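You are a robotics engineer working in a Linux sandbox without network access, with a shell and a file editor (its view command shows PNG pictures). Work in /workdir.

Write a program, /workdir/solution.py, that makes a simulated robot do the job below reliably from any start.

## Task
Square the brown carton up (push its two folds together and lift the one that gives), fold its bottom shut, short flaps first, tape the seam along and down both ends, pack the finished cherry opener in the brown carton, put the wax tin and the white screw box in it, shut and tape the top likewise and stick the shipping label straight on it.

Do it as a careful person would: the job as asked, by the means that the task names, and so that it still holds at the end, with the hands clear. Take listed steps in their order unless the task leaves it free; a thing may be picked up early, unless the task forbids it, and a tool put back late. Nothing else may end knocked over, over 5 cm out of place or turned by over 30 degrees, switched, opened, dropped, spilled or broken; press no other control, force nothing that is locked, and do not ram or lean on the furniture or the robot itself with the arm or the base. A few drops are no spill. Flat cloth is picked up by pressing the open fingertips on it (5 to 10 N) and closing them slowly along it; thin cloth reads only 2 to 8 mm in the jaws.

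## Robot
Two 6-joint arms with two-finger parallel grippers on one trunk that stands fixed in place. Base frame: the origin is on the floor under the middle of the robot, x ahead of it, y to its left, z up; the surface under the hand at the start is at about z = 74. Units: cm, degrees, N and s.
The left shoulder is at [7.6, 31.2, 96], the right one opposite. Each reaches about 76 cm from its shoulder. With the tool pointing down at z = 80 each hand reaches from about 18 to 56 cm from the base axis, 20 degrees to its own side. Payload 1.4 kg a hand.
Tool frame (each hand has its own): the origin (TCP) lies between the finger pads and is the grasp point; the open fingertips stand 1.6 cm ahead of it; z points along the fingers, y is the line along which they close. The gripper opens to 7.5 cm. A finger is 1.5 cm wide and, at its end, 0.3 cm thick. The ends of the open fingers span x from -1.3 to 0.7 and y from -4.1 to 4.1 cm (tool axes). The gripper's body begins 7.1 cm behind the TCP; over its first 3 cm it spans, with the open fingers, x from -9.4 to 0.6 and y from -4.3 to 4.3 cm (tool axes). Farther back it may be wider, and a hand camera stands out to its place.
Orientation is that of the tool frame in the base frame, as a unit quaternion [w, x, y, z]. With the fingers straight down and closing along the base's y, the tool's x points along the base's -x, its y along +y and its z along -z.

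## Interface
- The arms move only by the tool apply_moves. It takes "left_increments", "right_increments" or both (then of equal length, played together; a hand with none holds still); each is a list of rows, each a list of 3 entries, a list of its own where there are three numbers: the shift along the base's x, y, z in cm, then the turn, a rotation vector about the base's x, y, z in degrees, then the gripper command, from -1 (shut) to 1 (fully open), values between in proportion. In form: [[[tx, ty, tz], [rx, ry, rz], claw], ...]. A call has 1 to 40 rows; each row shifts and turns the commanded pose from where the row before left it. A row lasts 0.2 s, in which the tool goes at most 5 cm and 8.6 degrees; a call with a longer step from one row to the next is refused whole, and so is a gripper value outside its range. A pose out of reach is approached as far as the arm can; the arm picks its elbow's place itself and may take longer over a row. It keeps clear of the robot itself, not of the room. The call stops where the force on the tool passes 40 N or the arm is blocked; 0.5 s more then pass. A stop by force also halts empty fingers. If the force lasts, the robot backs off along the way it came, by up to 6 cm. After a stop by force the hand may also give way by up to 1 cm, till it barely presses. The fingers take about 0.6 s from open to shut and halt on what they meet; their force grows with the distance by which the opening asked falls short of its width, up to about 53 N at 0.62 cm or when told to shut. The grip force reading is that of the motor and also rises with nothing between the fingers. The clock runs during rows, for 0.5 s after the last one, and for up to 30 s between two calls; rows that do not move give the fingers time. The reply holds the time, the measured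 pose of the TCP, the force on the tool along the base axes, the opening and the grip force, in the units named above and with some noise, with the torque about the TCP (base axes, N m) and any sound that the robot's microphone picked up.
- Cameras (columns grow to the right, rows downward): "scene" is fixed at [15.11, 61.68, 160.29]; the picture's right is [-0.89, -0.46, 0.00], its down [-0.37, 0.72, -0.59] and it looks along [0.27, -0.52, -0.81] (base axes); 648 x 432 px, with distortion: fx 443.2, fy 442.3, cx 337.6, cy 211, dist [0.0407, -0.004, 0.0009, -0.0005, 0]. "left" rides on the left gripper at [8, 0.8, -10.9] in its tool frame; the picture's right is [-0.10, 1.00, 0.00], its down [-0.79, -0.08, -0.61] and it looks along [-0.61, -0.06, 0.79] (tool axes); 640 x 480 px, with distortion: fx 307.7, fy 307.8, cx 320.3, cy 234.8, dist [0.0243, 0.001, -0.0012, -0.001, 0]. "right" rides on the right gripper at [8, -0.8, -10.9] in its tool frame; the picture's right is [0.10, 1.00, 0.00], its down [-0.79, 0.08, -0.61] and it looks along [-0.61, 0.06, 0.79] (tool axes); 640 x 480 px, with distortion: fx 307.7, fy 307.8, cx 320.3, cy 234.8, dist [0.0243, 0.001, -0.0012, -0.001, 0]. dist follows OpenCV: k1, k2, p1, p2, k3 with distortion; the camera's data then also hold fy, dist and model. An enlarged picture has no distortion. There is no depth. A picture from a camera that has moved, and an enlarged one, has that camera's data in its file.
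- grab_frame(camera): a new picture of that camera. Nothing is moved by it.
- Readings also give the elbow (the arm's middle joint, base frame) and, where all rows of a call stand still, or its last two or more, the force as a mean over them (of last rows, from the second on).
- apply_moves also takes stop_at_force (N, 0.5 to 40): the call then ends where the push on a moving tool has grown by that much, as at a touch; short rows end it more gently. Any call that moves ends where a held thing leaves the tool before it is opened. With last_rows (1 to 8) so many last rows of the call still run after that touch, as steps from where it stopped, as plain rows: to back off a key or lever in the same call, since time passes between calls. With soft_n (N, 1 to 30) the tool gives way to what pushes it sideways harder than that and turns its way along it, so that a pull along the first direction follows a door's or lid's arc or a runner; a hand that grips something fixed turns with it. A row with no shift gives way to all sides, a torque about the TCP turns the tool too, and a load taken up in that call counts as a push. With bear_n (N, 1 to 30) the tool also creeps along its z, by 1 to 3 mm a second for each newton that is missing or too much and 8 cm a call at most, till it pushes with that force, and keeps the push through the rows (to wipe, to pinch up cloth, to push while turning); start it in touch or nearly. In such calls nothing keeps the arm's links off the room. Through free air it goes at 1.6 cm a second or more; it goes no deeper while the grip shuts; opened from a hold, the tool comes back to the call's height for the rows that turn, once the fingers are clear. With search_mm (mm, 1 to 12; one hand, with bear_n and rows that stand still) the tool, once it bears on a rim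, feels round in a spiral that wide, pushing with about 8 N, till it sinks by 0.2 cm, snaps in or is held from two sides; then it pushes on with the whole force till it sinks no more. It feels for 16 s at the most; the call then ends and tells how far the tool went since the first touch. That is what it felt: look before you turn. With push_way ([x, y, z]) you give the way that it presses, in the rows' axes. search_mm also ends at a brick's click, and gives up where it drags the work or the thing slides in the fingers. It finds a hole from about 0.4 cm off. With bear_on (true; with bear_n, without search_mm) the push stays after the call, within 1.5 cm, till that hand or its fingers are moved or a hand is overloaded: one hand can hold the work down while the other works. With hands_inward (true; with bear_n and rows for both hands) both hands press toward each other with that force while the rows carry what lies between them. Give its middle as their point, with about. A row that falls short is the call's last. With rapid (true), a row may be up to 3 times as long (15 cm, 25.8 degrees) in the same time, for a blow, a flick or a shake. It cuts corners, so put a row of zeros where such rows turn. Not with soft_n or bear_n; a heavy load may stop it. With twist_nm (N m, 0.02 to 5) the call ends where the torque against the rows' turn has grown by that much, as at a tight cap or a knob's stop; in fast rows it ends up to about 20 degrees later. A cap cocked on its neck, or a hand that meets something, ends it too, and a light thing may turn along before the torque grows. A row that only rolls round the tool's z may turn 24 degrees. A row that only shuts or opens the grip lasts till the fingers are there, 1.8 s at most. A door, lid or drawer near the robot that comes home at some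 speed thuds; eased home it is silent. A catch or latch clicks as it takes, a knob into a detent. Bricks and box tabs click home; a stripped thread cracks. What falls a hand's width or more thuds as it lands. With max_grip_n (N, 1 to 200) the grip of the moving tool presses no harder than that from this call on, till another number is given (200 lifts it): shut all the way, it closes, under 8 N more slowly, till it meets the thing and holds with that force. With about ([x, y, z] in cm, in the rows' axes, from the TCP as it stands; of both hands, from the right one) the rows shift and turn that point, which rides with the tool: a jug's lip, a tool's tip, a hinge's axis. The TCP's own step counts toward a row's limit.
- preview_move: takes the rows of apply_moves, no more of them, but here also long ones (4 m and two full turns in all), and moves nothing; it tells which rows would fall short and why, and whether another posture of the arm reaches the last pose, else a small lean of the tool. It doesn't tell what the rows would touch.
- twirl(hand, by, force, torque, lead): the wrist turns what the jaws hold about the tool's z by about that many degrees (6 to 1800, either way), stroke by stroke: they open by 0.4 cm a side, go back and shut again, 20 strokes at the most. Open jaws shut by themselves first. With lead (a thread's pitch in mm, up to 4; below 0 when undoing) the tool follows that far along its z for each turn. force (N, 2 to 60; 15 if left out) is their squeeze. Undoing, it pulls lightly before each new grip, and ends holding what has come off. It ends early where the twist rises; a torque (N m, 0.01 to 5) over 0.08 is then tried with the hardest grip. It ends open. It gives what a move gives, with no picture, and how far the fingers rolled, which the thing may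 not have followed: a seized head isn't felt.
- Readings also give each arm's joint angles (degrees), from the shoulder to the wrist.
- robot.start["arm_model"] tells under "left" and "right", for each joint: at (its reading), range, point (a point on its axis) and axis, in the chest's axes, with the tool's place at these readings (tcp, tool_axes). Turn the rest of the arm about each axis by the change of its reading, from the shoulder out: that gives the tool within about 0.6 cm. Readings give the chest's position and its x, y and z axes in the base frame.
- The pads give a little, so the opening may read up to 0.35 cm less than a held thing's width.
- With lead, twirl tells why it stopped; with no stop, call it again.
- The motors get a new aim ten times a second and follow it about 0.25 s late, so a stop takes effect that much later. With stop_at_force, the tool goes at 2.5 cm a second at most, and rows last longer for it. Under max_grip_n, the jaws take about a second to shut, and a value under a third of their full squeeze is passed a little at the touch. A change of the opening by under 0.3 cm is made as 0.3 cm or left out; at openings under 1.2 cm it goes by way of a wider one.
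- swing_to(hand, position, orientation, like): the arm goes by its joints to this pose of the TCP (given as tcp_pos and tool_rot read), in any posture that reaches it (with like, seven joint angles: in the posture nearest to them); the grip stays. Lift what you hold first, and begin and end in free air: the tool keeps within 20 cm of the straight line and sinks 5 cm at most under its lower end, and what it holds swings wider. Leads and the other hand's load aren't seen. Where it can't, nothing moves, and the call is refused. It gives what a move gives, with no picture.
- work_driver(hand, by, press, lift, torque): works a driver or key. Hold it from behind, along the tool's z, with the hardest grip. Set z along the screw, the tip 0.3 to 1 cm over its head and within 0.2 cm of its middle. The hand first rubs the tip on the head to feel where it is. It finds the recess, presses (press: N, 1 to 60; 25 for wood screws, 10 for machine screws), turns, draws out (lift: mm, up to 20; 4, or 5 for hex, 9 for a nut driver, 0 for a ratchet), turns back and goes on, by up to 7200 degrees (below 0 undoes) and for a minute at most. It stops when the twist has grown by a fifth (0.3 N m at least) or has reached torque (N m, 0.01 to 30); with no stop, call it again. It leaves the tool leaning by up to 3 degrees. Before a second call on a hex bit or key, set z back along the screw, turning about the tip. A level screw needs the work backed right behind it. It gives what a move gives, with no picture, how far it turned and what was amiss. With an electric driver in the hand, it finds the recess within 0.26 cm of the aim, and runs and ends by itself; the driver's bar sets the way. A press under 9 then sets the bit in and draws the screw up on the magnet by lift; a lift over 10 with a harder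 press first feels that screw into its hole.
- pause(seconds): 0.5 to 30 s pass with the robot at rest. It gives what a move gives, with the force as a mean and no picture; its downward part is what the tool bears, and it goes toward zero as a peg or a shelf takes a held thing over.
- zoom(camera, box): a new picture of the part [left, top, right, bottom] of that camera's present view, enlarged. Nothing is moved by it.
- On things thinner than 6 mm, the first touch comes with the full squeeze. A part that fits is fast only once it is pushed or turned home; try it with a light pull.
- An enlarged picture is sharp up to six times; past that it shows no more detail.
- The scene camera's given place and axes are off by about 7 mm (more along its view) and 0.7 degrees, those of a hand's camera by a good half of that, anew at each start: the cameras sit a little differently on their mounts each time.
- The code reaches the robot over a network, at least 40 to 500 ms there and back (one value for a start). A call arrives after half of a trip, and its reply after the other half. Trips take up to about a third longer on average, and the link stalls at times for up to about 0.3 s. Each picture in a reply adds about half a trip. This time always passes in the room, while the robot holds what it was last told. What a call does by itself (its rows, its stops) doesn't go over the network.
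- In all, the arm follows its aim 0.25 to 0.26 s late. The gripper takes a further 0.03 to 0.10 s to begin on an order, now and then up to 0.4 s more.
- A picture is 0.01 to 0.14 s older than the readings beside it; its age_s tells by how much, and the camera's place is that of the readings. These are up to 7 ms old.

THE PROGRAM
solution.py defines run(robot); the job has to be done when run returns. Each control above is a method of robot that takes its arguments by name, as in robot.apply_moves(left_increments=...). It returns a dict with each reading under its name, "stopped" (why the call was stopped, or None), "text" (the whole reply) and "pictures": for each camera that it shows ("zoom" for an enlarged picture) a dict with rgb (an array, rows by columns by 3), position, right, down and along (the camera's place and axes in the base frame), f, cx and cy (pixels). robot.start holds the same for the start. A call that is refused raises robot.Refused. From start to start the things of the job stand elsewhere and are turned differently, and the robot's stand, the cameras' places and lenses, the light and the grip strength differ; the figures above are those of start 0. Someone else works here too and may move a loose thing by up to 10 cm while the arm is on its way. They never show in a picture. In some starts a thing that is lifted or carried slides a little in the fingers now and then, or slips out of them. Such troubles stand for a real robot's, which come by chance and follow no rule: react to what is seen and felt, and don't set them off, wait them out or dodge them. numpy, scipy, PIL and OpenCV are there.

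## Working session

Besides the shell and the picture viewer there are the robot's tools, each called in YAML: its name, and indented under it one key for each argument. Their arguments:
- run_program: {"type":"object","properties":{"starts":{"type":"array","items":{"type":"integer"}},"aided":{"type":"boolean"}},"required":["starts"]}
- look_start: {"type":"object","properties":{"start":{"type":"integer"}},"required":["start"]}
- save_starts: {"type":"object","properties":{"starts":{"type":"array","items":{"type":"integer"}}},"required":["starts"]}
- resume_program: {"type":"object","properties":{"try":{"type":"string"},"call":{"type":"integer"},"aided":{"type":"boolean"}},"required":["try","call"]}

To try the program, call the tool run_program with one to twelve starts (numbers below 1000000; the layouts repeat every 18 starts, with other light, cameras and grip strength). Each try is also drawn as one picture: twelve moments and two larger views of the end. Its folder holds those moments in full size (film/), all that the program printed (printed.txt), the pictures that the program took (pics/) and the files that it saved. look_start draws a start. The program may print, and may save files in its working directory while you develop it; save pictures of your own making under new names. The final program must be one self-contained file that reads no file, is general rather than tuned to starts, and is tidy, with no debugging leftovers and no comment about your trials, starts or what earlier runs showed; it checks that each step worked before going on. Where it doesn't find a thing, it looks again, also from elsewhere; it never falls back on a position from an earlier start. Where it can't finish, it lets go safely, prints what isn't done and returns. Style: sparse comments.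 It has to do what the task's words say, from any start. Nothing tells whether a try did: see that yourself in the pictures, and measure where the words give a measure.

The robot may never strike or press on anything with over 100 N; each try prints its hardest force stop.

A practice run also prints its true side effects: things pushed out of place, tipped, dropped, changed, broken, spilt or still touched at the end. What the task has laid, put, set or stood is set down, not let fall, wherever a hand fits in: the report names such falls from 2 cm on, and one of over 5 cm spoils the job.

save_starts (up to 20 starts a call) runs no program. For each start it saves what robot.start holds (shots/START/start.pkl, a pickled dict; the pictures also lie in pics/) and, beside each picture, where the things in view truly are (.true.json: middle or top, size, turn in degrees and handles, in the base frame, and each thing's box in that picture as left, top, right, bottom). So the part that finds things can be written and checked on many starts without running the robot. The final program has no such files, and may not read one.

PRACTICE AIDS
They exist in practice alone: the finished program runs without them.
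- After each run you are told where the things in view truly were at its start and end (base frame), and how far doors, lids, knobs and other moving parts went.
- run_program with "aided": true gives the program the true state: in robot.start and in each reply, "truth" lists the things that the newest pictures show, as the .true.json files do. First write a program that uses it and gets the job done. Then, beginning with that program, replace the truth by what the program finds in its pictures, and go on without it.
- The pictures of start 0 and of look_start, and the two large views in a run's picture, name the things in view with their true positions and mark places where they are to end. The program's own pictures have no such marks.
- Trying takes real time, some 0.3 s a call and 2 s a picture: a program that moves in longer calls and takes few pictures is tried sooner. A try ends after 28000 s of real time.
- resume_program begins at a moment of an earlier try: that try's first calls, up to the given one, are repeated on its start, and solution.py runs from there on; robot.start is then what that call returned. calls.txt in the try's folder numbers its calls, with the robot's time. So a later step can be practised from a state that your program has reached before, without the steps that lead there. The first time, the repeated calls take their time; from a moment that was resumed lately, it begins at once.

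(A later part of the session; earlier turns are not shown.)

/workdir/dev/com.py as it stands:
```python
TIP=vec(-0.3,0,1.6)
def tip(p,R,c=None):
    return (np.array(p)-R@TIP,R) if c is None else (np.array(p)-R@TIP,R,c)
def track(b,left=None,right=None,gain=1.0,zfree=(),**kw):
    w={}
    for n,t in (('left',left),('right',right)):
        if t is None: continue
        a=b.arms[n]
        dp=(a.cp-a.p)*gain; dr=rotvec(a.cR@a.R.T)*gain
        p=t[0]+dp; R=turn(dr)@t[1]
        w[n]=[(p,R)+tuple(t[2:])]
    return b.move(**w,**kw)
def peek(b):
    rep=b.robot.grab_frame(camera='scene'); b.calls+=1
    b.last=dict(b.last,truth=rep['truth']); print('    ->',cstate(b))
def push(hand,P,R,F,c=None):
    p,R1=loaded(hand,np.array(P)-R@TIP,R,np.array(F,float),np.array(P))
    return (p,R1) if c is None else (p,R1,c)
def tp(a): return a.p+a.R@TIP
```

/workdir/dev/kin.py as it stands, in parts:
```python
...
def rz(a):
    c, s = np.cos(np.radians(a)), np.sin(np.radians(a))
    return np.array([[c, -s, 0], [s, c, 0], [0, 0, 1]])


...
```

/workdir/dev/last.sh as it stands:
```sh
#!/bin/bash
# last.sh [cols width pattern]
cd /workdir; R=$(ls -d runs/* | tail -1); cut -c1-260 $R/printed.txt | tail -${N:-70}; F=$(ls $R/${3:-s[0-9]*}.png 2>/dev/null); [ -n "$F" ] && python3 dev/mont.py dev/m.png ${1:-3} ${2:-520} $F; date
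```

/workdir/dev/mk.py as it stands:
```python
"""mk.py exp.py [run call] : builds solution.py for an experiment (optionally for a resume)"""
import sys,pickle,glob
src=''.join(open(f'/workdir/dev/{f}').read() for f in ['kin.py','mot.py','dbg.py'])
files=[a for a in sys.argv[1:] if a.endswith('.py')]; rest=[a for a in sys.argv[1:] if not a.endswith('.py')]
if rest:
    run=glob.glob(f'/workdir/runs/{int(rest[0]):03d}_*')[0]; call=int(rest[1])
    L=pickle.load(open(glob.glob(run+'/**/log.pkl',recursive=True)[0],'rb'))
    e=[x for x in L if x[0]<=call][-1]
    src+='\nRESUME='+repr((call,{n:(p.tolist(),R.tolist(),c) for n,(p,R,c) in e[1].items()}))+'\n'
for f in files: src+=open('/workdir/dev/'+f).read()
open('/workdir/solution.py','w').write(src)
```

View /workdir/dev/m.png

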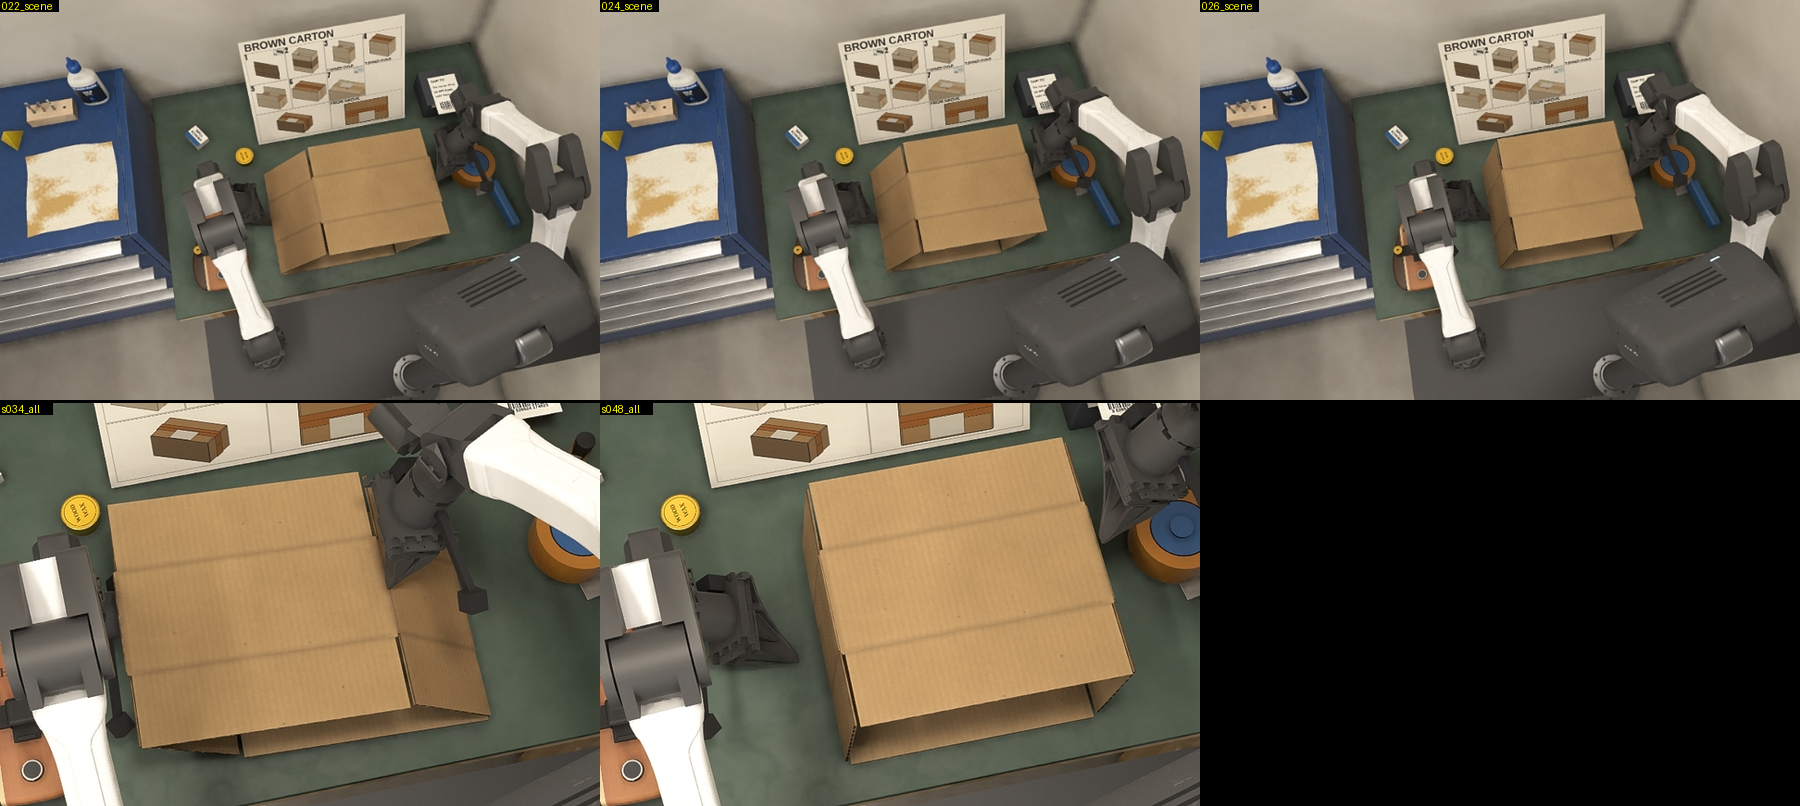

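```bash
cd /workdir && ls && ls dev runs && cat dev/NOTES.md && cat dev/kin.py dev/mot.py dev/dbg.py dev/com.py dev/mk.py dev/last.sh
```

```text
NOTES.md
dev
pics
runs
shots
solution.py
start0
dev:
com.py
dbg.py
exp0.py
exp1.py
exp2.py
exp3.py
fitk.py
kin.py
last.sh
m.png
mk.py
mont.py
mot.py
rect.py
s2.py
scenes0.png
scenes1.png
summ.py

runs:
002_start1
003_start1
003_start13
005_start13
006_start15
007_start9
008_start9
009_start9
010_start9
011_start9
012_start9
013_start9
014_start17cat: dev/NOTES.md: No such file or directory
```

```bash
cd /workdir && cat dev/exp1.py dev/exp2.py dev/exp3.py dev/rect.py; ls runs/014_start17; cat runs/014_start17/printed.txt | head -50 | cut -c1-400
```

```text
def run(robot):
    b=boot(robot)
    T=TR(b); g=np.array(T['blue tape gun']['centre']); o=np.array(T['finished cherry opener']['centre']); l=np.array(T['shipping label']['centre'])
    b.move(right=[(vec(22,-8,100),DOWN)],left=[(vec(22,10,100),DOWN)])
    shot(b,'gun','scene',g,26);shot(b,'gun','scene',g+rz(10)@vec(10,0,0),10)
    shot(b,'op','scene',o,24); shot(b,'lab','scene',l,14)
def run(robot):
    b=boot(robot)
    T=TR(b); C=np.array(T['carton']['centre']);C[2]=74; Y=rz(T['carton']['yaw']+90)
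    W=lambda u,v,z: C+Y@vec(u,v,z)
    RL=lambda a: Y@rx(-a)@DOWN
    RR=lambda a: Y@rx(a)@DOWN
    def det():
        T=TR(b); print('      fold',T['back wall']['pivot'],T['back wall']['now'],'tipR',tp(b.R).round(2).tolist(),'tipL',tp(b.L).round(2).tolist())
    l0=35;r0=28
    b.move(left=[tip(W(-8,17.5,22),RL(l0),-1),tip(W(0,17,15),RL(l0)),tip(W(0,16.5,3),RL(l0))],right=[tip(W(0,-33,15),RR(r0),-1),tip(W(0,-32.7,3),RR(r0))])
    b.move(left=[push('left',W(0,16.5,0),RL(l0),[0,0,-5])],right=[push('right',W(0,-32.7,0),RR(r0),[0,0,-5])],step=0.6)
    zl,zr=tp(b.L)[2]-74,tp(b.R)[2]-74; print(zl,zr)
    b.move(left=[tip(W(0,16,zl),RL(l0))],right=[tip(W(0,-32.5,zr+0.8),RR(r0))],step=0.6)
    for i in range(2): track(b,right=tip(W(0,-32.2,zr+0.8),RR(r0)))
    dz=b.R.cp[2]-b.R.p[2]
    for F,z in [(3,0),(8,0),(12,1),(15,1),(18,1),(21,1),(24,1),(27,1),(30,1),(33,1)]:
        b.move(left=[push('left',W(0,15.3-F*.04,zl),RL(l0),Y@vec(0,-F,-1))],right=[push('right',W(0,-31.7+F*.04,zr+0.8+dz+z),RR(r0),Y@vec(0,F,0))],step=0.5)
        peek(b);det()
        if TR(b)['left wall']['now']>10: break
    shot(b,'all','scene',W(0,-10,8),35)
def run(robot):
    b=boot(robot)
    C=vec(39.5,12.2,74); Y=np.eye(3)
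    W=lambda u,v,z: C+Y@vec(u,v,z)
    RL=lambda a: Y@rx(-a)@DOWN
    RR=lambda a: Y@rx(a)@DOWN
    def st(a):
        s,c=np.sin(np.radians(a)),np.cos(np.radians(a))
        sh=-12*min(1,(1-c))
        d=unit(vec(0,30+16.4*c,-16.4*s))
        F=np.interp(a,[10,20,35,60],[18,13,9,7])
        return (push('left',W(0,15.2+sh,0.15),RL(np.interp(a,[30,110],[35,60])),Y@vec(0,-F*d[1],-1)),
                push('right',W(0,sh-15.1-16.4*c,0.6+16.4*s),RR(np.interp(a,[20,120],[28,20])),Y@d*F))
    prev=5
    for a in [12,20,30,45,60,75,90,100,110,120,130,120,110,100,90,80,70]:
        P=[st(x) for x in np.linspace(prev,a,5)[1:]]; prev=a
        b.move(left=[p[0] for p in P],right=[p[1] for p in P],step=0.8)
        peek(b); print('     fold',TR(b)['back wall']['pivot'],tp(b.R),tp(b.L))
        if TR(b)["left wall"]["now"]<3: return
        if a==130: shot(b,'all','scene',W(0,-10,8),35)
    b.move(right=[(b.R.cp+vec(0,-3,4),b.R.cR)])
    shot(b,'all','scene',W(0,-10,8),35)
    robot.pause(seconds=10); b.calls+=1
    peek(b)
import sys,pickle,glob,cv2; sys.path.insert(0,'/workdir/dev')
from kin import *
from PIL import Image
def rect(f,name,z,hx,hy,s=25):
    c=pickle.load(open(f[:-4]+'.pkl','rb')); im=np.array(Image.open(f))
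    t=[t for t in c['truth'] if t['name']==name][0]
    X,Y=np.meshgrid(np.arange(-hx,hx,1/s),np.arange(hy,-hy,-1/s))
    P=np.stack([X,Y,0*X],-1)@rz(t['yaw']).T+[t['centre'][0],t['centre'][1],74+z]
    d=P-c['position']; w=d@c['along']
    o=cv2.remap(im,(c['cx']+c['f']*(d@c['right'])/w).astype('f4'),(c['cy']+c['f']*(d@c['down'])/w).astype('f4'),cv2.INTER_CUBIC)
    o=(255*(o/255)**0.7).astype('u1'); g=o.copy()
    for x in range(-hx,hx,2): cv2.line(g,((x+hx)*s,0),((x+hx)*s,9999),(255,255,0),1); cv2.putText(o,str(x),((x+hx)*s,10),0,.4,(255,255,255))
    for y in range(-hy,hy,2): cv2.line(g,(0,(hy-y)*s),(9999,(hy-y)*s),(255,255,0),1); cv2.putText(o,str(y),(0,(hy-y)*s),0,.4,(255,255,255))
    print(rz(-t['yaw'])@(c['position']-t['centre']))
    return (o*.8+g*.2).astype('u1')
if __name__=='__main__':
    R=sorted(glob.glob('/workdir/runs/*'))[-1]
    Image.fromarray(np.hstack([rect(R+'/s002_gun.png','blue tape gun',5.4,18,10),rect(R+'/s004_op.png','finished cherry opener',1.9,18,10)])).save('/workdir/dev/m.png')
calls.txt
film
film.png
log.pkl
pics
printed.txt
s002_gun.pkl
s002_gun.png
s003_gun.pkl
s003_gun.png
s004_op.pkl
s004_op.png
s005_lab.pkl
s005_lab.png
solution.py
#1 t2 L[22.1 9.9 99.9] e[0.1 -0.1 -0.1] r0.2 F[-1. 2. -2.] o7.51 R[22.2 -8. 99.8] e[0.2 0. -0.2] r0.3 F[2. -1. -0.] o7.51  
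    -> 2 gun C[39.5, 2.2, 74.2] y-90.0 t0 lw=2 lb=0 fb=0 bb=0 lt=0 ft=0 bt=0 
    -> 3 gun C[39.5, 2.2, 74.2] y-90.0 t0 lw=2 lb=0 fb=0 bb=0 lt=0 ft=0 bt=0 
    -> 4 op C[39.5, 2.2, 74.2] y-90.0 t0 lw=2 lb=0 fb=0 bb=0 lt=0 ft=0 bt=0 
    -> 5 lab C[39.5, 2.2, 74.2] y-90.0 t0 lw=2 lb=0 fb=0 bb=0 lt=0 ft=0 bt=0 
                                                                                                                                                                                                                                                                                                                                                                                                                
```

```bash
cd /workdir; cat dev/kin.py dev/mot.py dev/dbg.py dev/com.py dev/mk.py dev/last.sh dev/mont.py
```

```text
import numpy as np
from scipy.spatial.transform import Rotation as Rot

SIDE = {"left": 1.0, "right": -1.0}
R_HOME = np.array([[0.0, 0, 1], [0, 1, 0], [-1, 0, 0]])
DOWN = np.diag([-1.0, 1, -1])
Q_LO = np.array([-148.0, -88, 2, -88, -88, -118])
Q_HI = np.array([148.0, 118, 175, 88, 88, 118])
EX, EY, EZ = np.eye(3)


def vec(*a):
    return np.array(a, float)


def unit(v):
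    return np.asarray(v, float) / np.linalg.norm(v)


def rot(axis, deg):
    return Rot.from_rotvec(unit(axis) * np.radians(deg)).as_matrix()


def rx(a):
    c, s = np.cos(np.radians(a)), np.sin(np.radians(a))
    return np.array([[1, 0, 0], [0, c, -s], [0, s, c]])


def ry(a):
    c, s = np.cos(np.radians(a)), np.sin(np.radians(a))
    return np.array([[c, 0, s], [0, 1, 0], [-s, 0, c]])


def rz(a):
    c, s = np.cos(np.radians(a)), np.sin(np.radians(a))
    return np.array([[c, -s, 0], [s, c, 0], [0, 0, 1]])


def rotvec(R):
    return np.degrees(Rot.from_matrix(R).as_rotvec())


def turn(v):
    return Rot.from_rotvec(np.radians(v)).as_matrix()


def axes(z, x=None, y=None):
    z = unit(z)
    if x is None:
        x = np.cross(y, z)
    x = unit(x - z * np.dot(x, z))
    return np.column_stack([x, np.cross(z, x), z])


def chain(hand, q):
    """Points on the six joint axes, the axes, and the tool's pose."""
    R1 = rz(q[0])
    R2 = R1 @ ry(q[1])
    R3 = R2 @ ry(q[2] - 90)
    R4 = R3 @ ry(q[3])
    R5 = R4 @ rz(q[4])
    R = R5 @ rx(q[5]) @ R_HOME
    p1 = vec(6, 30 * SIDE[hand], 96)
    p2 = p1 + 2 * R1[:, 0]
    p3 = p2 + 26.4 * R2[:, 2]
    p4 = p3 + R3 @ vec(24.5, 0, 6)
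    p5 = p4 + 7.4 * R4[:, 0]
    tcp = p5 + R @ vec(4.4, 0, 16.63)
    ax = np.array([EZ, R1[:, 1], R1[:, 1], R1[:, 1], R4[:, 2], R5[:, 0]])
    return np.array([p1, p2, p3, p4, p5, p5]), ax, tcp, R


def solve_arm(hand, p, R):
    """Joint angles for a tool pose and their margin to the limits (below 0: out of reach)."""
    w = p - R @ vec(4.4, 0, 16.63) - vec(6, 30 * SIDE[hand], 96)
    q1 = np.degrees(np.arctan2(w[1], w[0]))
    M = rz(-q1) @ R @ R_HOME.T
    q5 = np.degrees(np.arcsin(np.clip(M[1, 0], -1, 1)))
    pitch = np.degrees(np.arctan2(-M[2, 0], M[0, 0]))
    q6 = np.degrees(np.arctan2(-M[1, 2], M[1, 1]))
    r = np.hypot(w[0], w[1]) - 2 - 7.4 * np.cos(np.radians(pitch))
    h = w[2] + 7.4 * np.sin(np.radians(pitch))
    a, b, d = 26.4, np.hypot(24.5, 6), np.hypot(r, h)
    inner = np.degrees(np.arccos(np.clip((a * a + b * b - d * d) / (2 * a * b), -1, 1)))
    lift = np.degrees(np.arccos(np.clip((a * a + d * d - b * b) / (2 * a * d), -1, 1)))
    q2 = np.degrees(np.arctan2(r, h)) - lift
    q3 = 180 - inner + np.degrees(np.arctan2(6, 24.5))
    q = vec(q1, q2, q3, pitch - q2 - q3 + 90, q5, q6)
    return q, min((q - Q_LO).min(), (Q_HI - q).min(), (a + b - d) * 6)


JOINT_GIVE = np.degrees(1 / vec(80, 80, 80, 10, 10, 10))


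def loaded(hand, p, R, force, at, torque=(0, 0, 0)):
    """The pose to command so that the soft arm stands at p, R while it pushes at a point."""
    q, _ = solve_arm(hand, p, R)
    points, ax, p0, R0 = chain(hand, q)
    effort = np.cross(ax, (at - points) / 100) @ force + ax @ np.asarray(torque, float)
    _, _, p1, R1 = chain(hand, q + effort * JOINT_GIVE)
    return p + p1 - p0, R1 @ R0.T @ R


def quat(q):
    return Rot.from_quat([q[1], q[2], q[3], q[0]]).as_matrix()


class Arm:
    def __init__(self, name, reply):
        self.name = name
        self.read(reply)
        self.cp, self.cR, self.claw = self.p.copy(), self.R.copy(), 1.0

    def read(self, reply):
        n = self.name
        self.p = np.array(reply[n + "_tcp_pos"], float)
        self.R = quat(reply[n + "_tool_rot"])
        self.force = np.array(reply.get(n + "_mean force", reply[n + "_force"]), float)
        self.torque = np.array(reply[n + "_torque"], float)
        self.opening = reply[n + "_opening"]
        self.q = solve_arm(n, self.p, self.R)[0]


class Bot:
    def __init__(self, robot):
        self.robot = robot
        self.calls = 0
        first = robot.start
        if 'left_tcp_pos' not in first:
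            first = robot.pause(seconds=0.5); self.calls += 1
        self.last = first
        self.L, self.R = Arm("left", first), Arm("right", first)
        self.arms = {"left": self.L, "right": self.R}

    def take(self, reply):
        self.last = reply
        self.calls += 1
        for a in self.arms.values():
            a.read(reply)

    def move(self, left=None, right=None, step=3.0, spin=7.0, **opts):
        """Follow lists of (position, orientation[, claw]) with one hand or both in step."""
        paths = {n: p for n, p in (("left", left), ("right", right)) if p}
        now = {n: (self.arms[n].cp, self.arms[n].cR, self.arms[n].claw) for n in paths}
        poses = {n: [now[n]] for n in paths}
        for k in range(max(map(len, paths.values()))):
            goal, count = {}, 1
            for n, path in paths.items():
                w = path[min(k, len(path) - 1)]
                goal[n] = (np.asarray(w[0], float), w[1], w[2] if len(w) > 2 else now[n][2])
                count = max(count, np.linalg.norm(goal[n][0] - now[n][0]) / step,
                            np.linalg.norm(rotvec(goal[n][1] @ now[n][1].T)) / spin)
            count = int(np.ceil(count - 1e-6))
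            for n in paths:
                (p0, R0, _), (p1, R1, c) = now[n], goal[n]
                v = rotvec(R1 @ R0.T)
                poses[n] += [(p0 + (p1 - p0) * i / count, turn(v * i / count) @ R0, c) for i in range(1, count + 1)]
            now = goal
        return self.play(poses, **opts)

    def play(self, poses, **opts):
        total = len(next(iter(poses.values()))) - 1
        for s in range(0, total, 40):
            e = min(s + 40, total)
            rows = {n + "_increments": [[(b[0] - a[0]).tolist(), rotvec(b[1] @ a[1].T).tolist(), float(b[2])]
                                        for a, b in zip(P[s:e], P[s + 1:e + 1])] for n, P in poses.items()}
            reply = self.robot.apply_moves(**rows, **opts)
            self.take(reply)
            for n, P in poses.items():
                a = self.arms[n]
                a.cp, a.cR, a.claw = P[e]
                if reply["stopped"] or "bear_n" in opts or "soft_n" in opts:
                    a.cp, a.cR = a.p.copy(), a.R.copy()
            self.log(reply, poses)
            if reply["stopped"]:
                return reply["stopped"]
        return None

    def log(self, reply, poses):
        pass

import time, json, pickle, os
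from PIL import Image
np.set_printoptions(precision=1,suppress=True,linewidth=200)
KNOWN=('t','stopped','text','truth','pictures','chest position','chest axes')
def TR(b): return {t['name'].replace('brown carton ','').replace('brown ',''):t for t in b.last.get('truth',[])}
def cstate(b):
    T=TR(b); s=''
    if 'carton' in T: c=T['carton']; s+=f"C{c['centre']} y{c['yaw']} t{c['tilt']} "
    for n in ['left wall','left bottom flap','right bottom flap','front bottom flap','back bottom flap','left top flap','right top flap','front top flap','back top flap']:
        if n in T: s+=''.join(w[0] for w in n.split()[:2])+f"={T[n]['now']:.0f} "
    return s
LOG=[]
def _log(self,reply,poses):
    s=f"#{self.calls+BASE} t{reply['t']:.0f} "
    for n in poses:
        a=self.arms[n]
        s+=f"{n[0].upper()}{a.p} e{a.p-a.cp} r{np.linalg.norm(rotvec(a.R@a.cR.T)):.1f} F{a.force.round(0)} o{a.opening} "
    ex={k:v for k,v in reply.items() if k not in KNOWN and not k.startswith(('left_','right_')) and 'joints allow' not in k}
    print(' '.join(s.split()).replace('[ ','['),reply['stopped'] or '',ex or '',flush=True)
    LOG.append((self.calls+BASE,{n:(a.cp,a.cR,a.claw) for n,a in self.arms.items()},{k:v for k,v in reply.items() if k!='pictures'}))
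    pickle.dump(LOG,open('log.pkl','wb'))
Bot.log=_log
BASE=0
def shot(b,name,cam='scene',at=None,r=30):
    if at is None:
        rep=b.robot.grab_frame(camera=cam); p=rep['pictures'][cam]
    else:
        if cam=='scene':
            if not hasattr(b,'scam'): b.scam=b.robot.start['pictures'].get('scene')
            if b.scam is None: b.scam=b.robot.grab_frame(camera=cam)['pictures'][cam]; b.calls+=1
            c=b.scam
        else:
            c=b.robot.grab_frame(camera=cam)['pictures'][cam]; b.calls+=1
        H,W=c['rgb'].shape[:2]
        d=np.array(at)-c['position']; z=d@c['along']
        u,v,s=c['cx']+c['f']*(d@c['right'])/z,c['cy']+c['f']*(d@c['down'])/z,c['f']/z*r
        rep=b.robot.zoom(camera=cam,box=[int(max(0,u-s)),int(max(0,v-s*H/W)),int(min(W,u+s)),int(min(H,v+s*H/W))]); p=rep['pictures']['zoom']
    b.calls+=1
    if 'truth' in rep: b.last=dict(b.last,truth=rep['truth'])
    print('    ->',b.calls+BASE,name,cstate(b))
    nm=f"s{b.calls+BASE:03d}_{name}"
    Image.fromarray(p['rgb']).save(nm+'.png')
    pickle.dump(dict({k:v for k,v in p.items() if k!='rgb'},truth=rep.get('truth'),cam=cam,arms={n:(a.p,a.R,a.opening) for n,a in b.arms.items()}),open(nm+'.pkl','wb'))
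    return p
RESUME=None
def boot(robot):
    global BASE
    b=Bot(robot)
    if RESUME:
        BASE=RESUME[0]
        for n,(p,R,c) in RESUME[1].items():
            a=b.arms[n]; a.cp,a.cR,a.claw=np.array(p),np.array(R),c
    return b
import atexit
def _quiet(): print(' '*2500)
atexit.register(_quiet)
TIP=vec(-0.3,0,1.6)
def tip(p,R,c=None):
    return (np.array(p)-R@TIP,R) if c is None else (np.array(p)-R@TIP,R,c)
def track(b,left=None,right=None,gain=1.0,zfree=(),**kw):
    w={}
    for n,t in (('left',left),('right',right)):
        if t is None: continue
        a=b.arms[n]
        dp=(a.cp-a.p)*gain; dr=rotvec(a.cR@a.R.T)*gain
        p=t[0]+dp; R=turn(dr)@t[1]
        w[n]=[(p,R)+tuple(t[2:])]
    return b.move(**w,**kw)
def peek(b):
    rep=b.robot.grab_frame(camera='scene'); b.calls+=1
    b.last=dict(b.last,truth=rep['truth']); print('    ->',cstate(b))
def push(hand,P,R,F,c=None):
    p,R1=loaded(hand,np.array(P)-R@TIP,R,np.array(F,float),np.array(P))
    return (p,R1) if c is None else (p,R1,c)
def tp(a): return a.p+a.R@TIP
"""mk.py exp.py [run call] : builds solution.py for an experiment (optionally for a resume)"""
import sys,pickle,glob
src=''.join(open(f'/workdir/dev/{f}').read() for f in ['kin.py','mot.py','dbg.py'])
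files=[a for a in sys.argv[1:] if a.endswith('.py')]; rest=[a for a in sys.argv[1:] if not a.endswith('.py')]
if rest:
    run=glob.glob(f'/workdir/runs/{int(rest[0]):03d}_*')[0]; call=int(rest[1])
    L=pickle.load(open(glob.glob(run+'/**/log.pkl',recursive=True)[0],'rb'))
    e=[x for x in L if x[0]<=call][-1]
    src+='\nRESUME='+repr((call,{n:(p.tolist(),R.tolist(),c) for n,(p,R,c) in e[1].items()}))+'\n'
for f in files: src+=open('/workdir/dev/'+f).read()
open('/workdir/solution.py','w').write(src)
#!/bin/bash
# last.sh [cols width pattern]
cd /workdir; R=$(ls -d runs/* | tail -1); cut -c1-260 $R/printed.txt | tail -${N:-70}; F=$(ls $R/${3:-s[0-9]*}.png 2>/dev/null); [ -n "$F" ] && python3 dev/mont.py dev/m.png ${1:-3} ${2:-520} $F; date
import sys,numpy as np
from PIL import Image,ImageDraw
out=sys.argv[1]; cols=int(sys.argv[2]); w=int(sys.argv[3]); fs=sys.argv[4:]
ims=[Image.open(f).convert('RGB') for f in fs]
h=max(int(i.height*w/i.width) for i in ims)
rows=(len(ims)+cols-1)//cols
M=Image.new('RGB',(cols*w,rows*h))
for k,i in enumerate(ims):
    j=i.resize((w,int(i.height*w/i.width)),Image.LANCZOS)
    d=ImageDraw.Draw(j); t=fs[k].split('/')[-1][:-4]; d.rectangle([0,0,6*len(t)+4,11],fill=(0,0,0)); d.text((2,0),t,fill=(255,255,0))
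    M.paste(j,((k%cols)*w,(k//cols)*h))
M.save(out)
```

```bash
cd /workdir && python3 dev/mont.py dev/m.png 2 1400 runs/014_start17/s002_gun.png runs/014_start17/s003_gun.png runs/014_start17/s004_op.png runs/014_start17/s005_lab.png
```

```text
(no output)
```

```bash
cd /workdir && python3 dev/mont.py dev/m.png 2 800 runs/014_start17/s002_gun.png runs/014_start17/s003_gun.png runs/014_start17/s004_op.png runs/014_start17/s005_lab.png
```

```text
(no output)
```

View /workdir/dev/m.png

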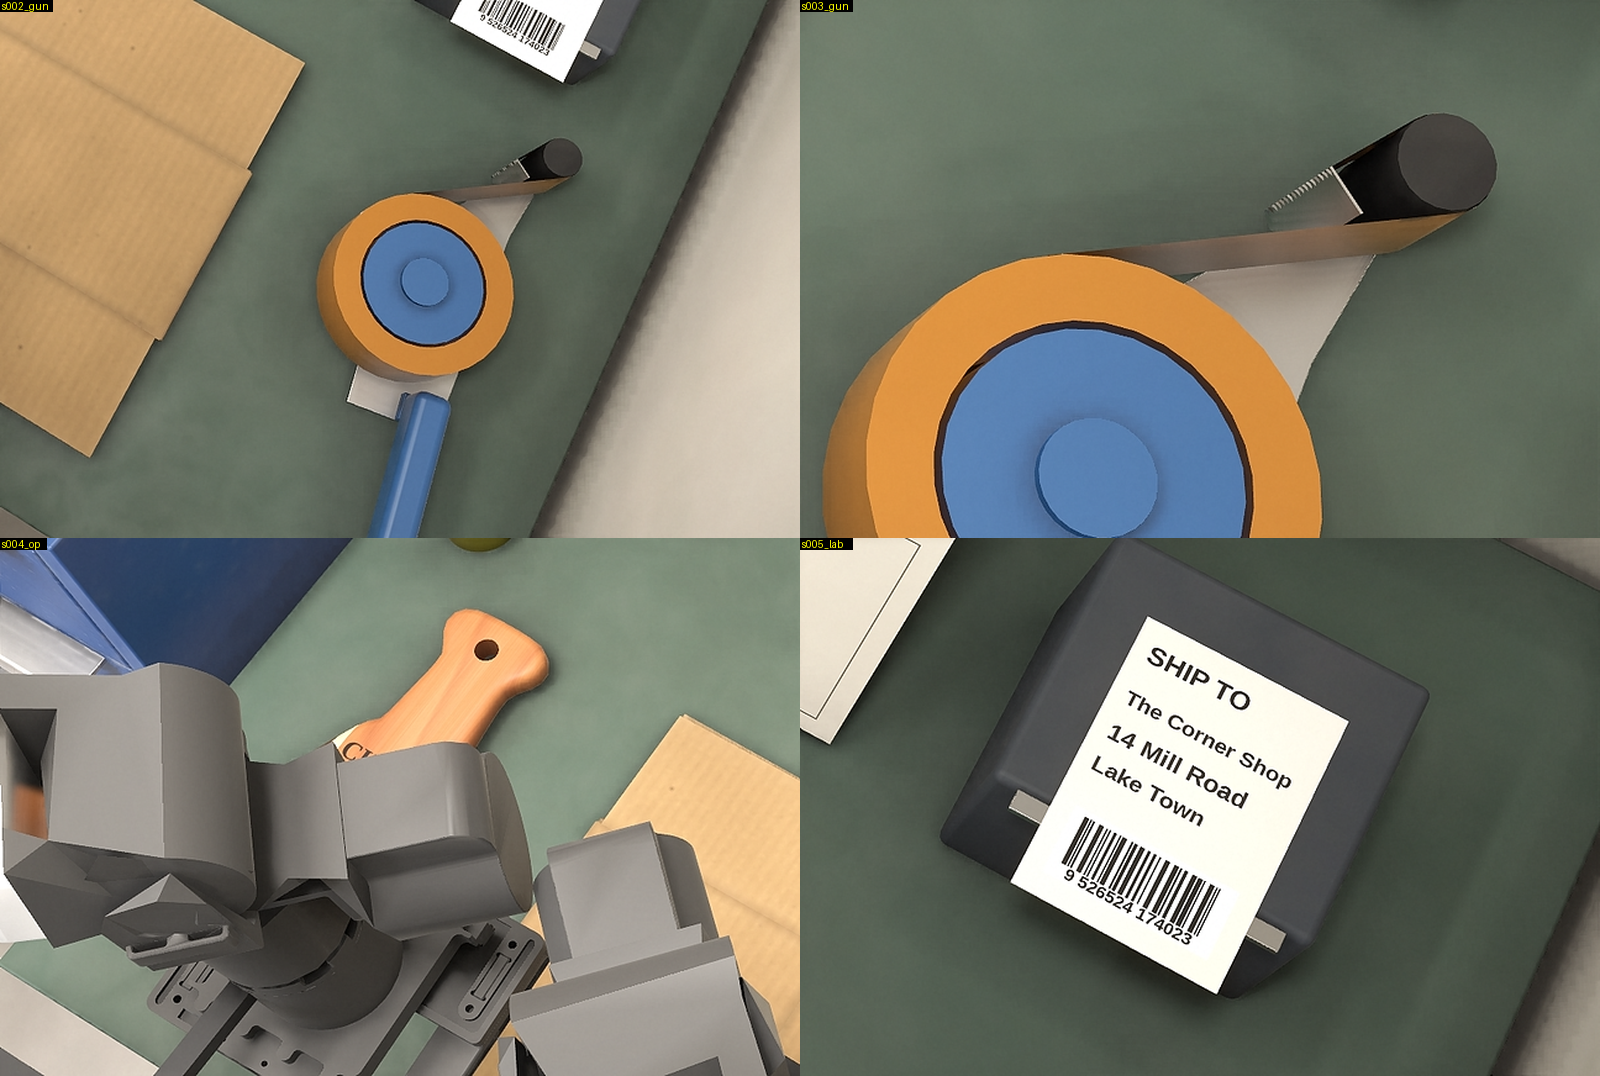

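```bash
cd /workdir && cat > dev/rect.py <<'E'
import sys,pickle,glob,cv2; sys.path.insert(0,'/workdir/dev')
from kin import *
from PIL import Image
def rect(f,ctr,yaw,z,hx,hy,s=25):
    c=pickle.load(open(f[:-4]+'.pkl','rb')); im=np.array(Image.open(f))
    X,Y=np.meshgrid(np.arange(-hx,hx,1/s),np.arange(hy,-hy,-1/s))
    P=np.stack([X,Y,0*X],-1)@rz(yaw).T+[ctr[0],ctr[1],74+z]
    d=P-c['position']; w=d@c['along']
    o=cv2.remap(im,(c['cx']+c['f']*(d@c['right'])/w).astype('f4'),(c['cy']+c['f']*(d@c['down'])/w).astype('f4'),cv2.INTER_CUBIC)
    o=(255*(o/255)**0.7).astype('u1'); g=o.copy()
    for x in range(-hx,hx,2): cv2.line(g,((x+hx)*s,0),((x+hx)*s,9999),(255,255,0),1); cv2.putText(o,str(x),((x+hx)*s,10),0,.4,(255,255,255))
    for y in range(-hy,hy,2): cv2.line(g,(0,(hy-y)*s),(9999,(hy-y)*s),(255,255,0),1); cv2.putText(o,str(y),(0,(hy-y)*s),0,.4,(255,255,255))
    return (o*.8+g*.2).astype('u1')
E
python3 - <<'E'
import sys; sys.path.insert(0,'dev')
from rect import *
f='runs/014_start17/s002_gun.png'
c=pickle.load(open(f[:-4]+'.pkl','rb'))
print([t['name'] for t in c['truth']]); print(c['position'])
Image.fromarray(np.vstack([rect(f,(40.4,-42.6),10,5.4,18,9,40),rect(f,(40.4,-42.6),10,0.3,18,9,40)])).save('dev/m.png')
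import json
for t in json.load(open(glob.glob('shots/17/pics/*scene.true.json')[0])):
    if 'gun' in t['name'] or 'tape' in t['name'] or 'label' in t['name']: print(t)
E
```

```text
['brown carton', 'finished cherry opener', 'brown carton inside', 'wax tin', 'white screw box', 'shipping label', 'brown carton left bottom flap', 'brown carton back bottom flap', 'brown carton front bottom flap', 'brown carton left wall', 'brown carton back wall', 'brown carton left top flap', 'brown carton back top flap', 'brown carton front top flap']
[ 16.49 -24.01 178.47]Traceback (most recent call last):
  File "<stdin>", line 9, in <module>
TypeError: string indices must be integers, not 'str'
```

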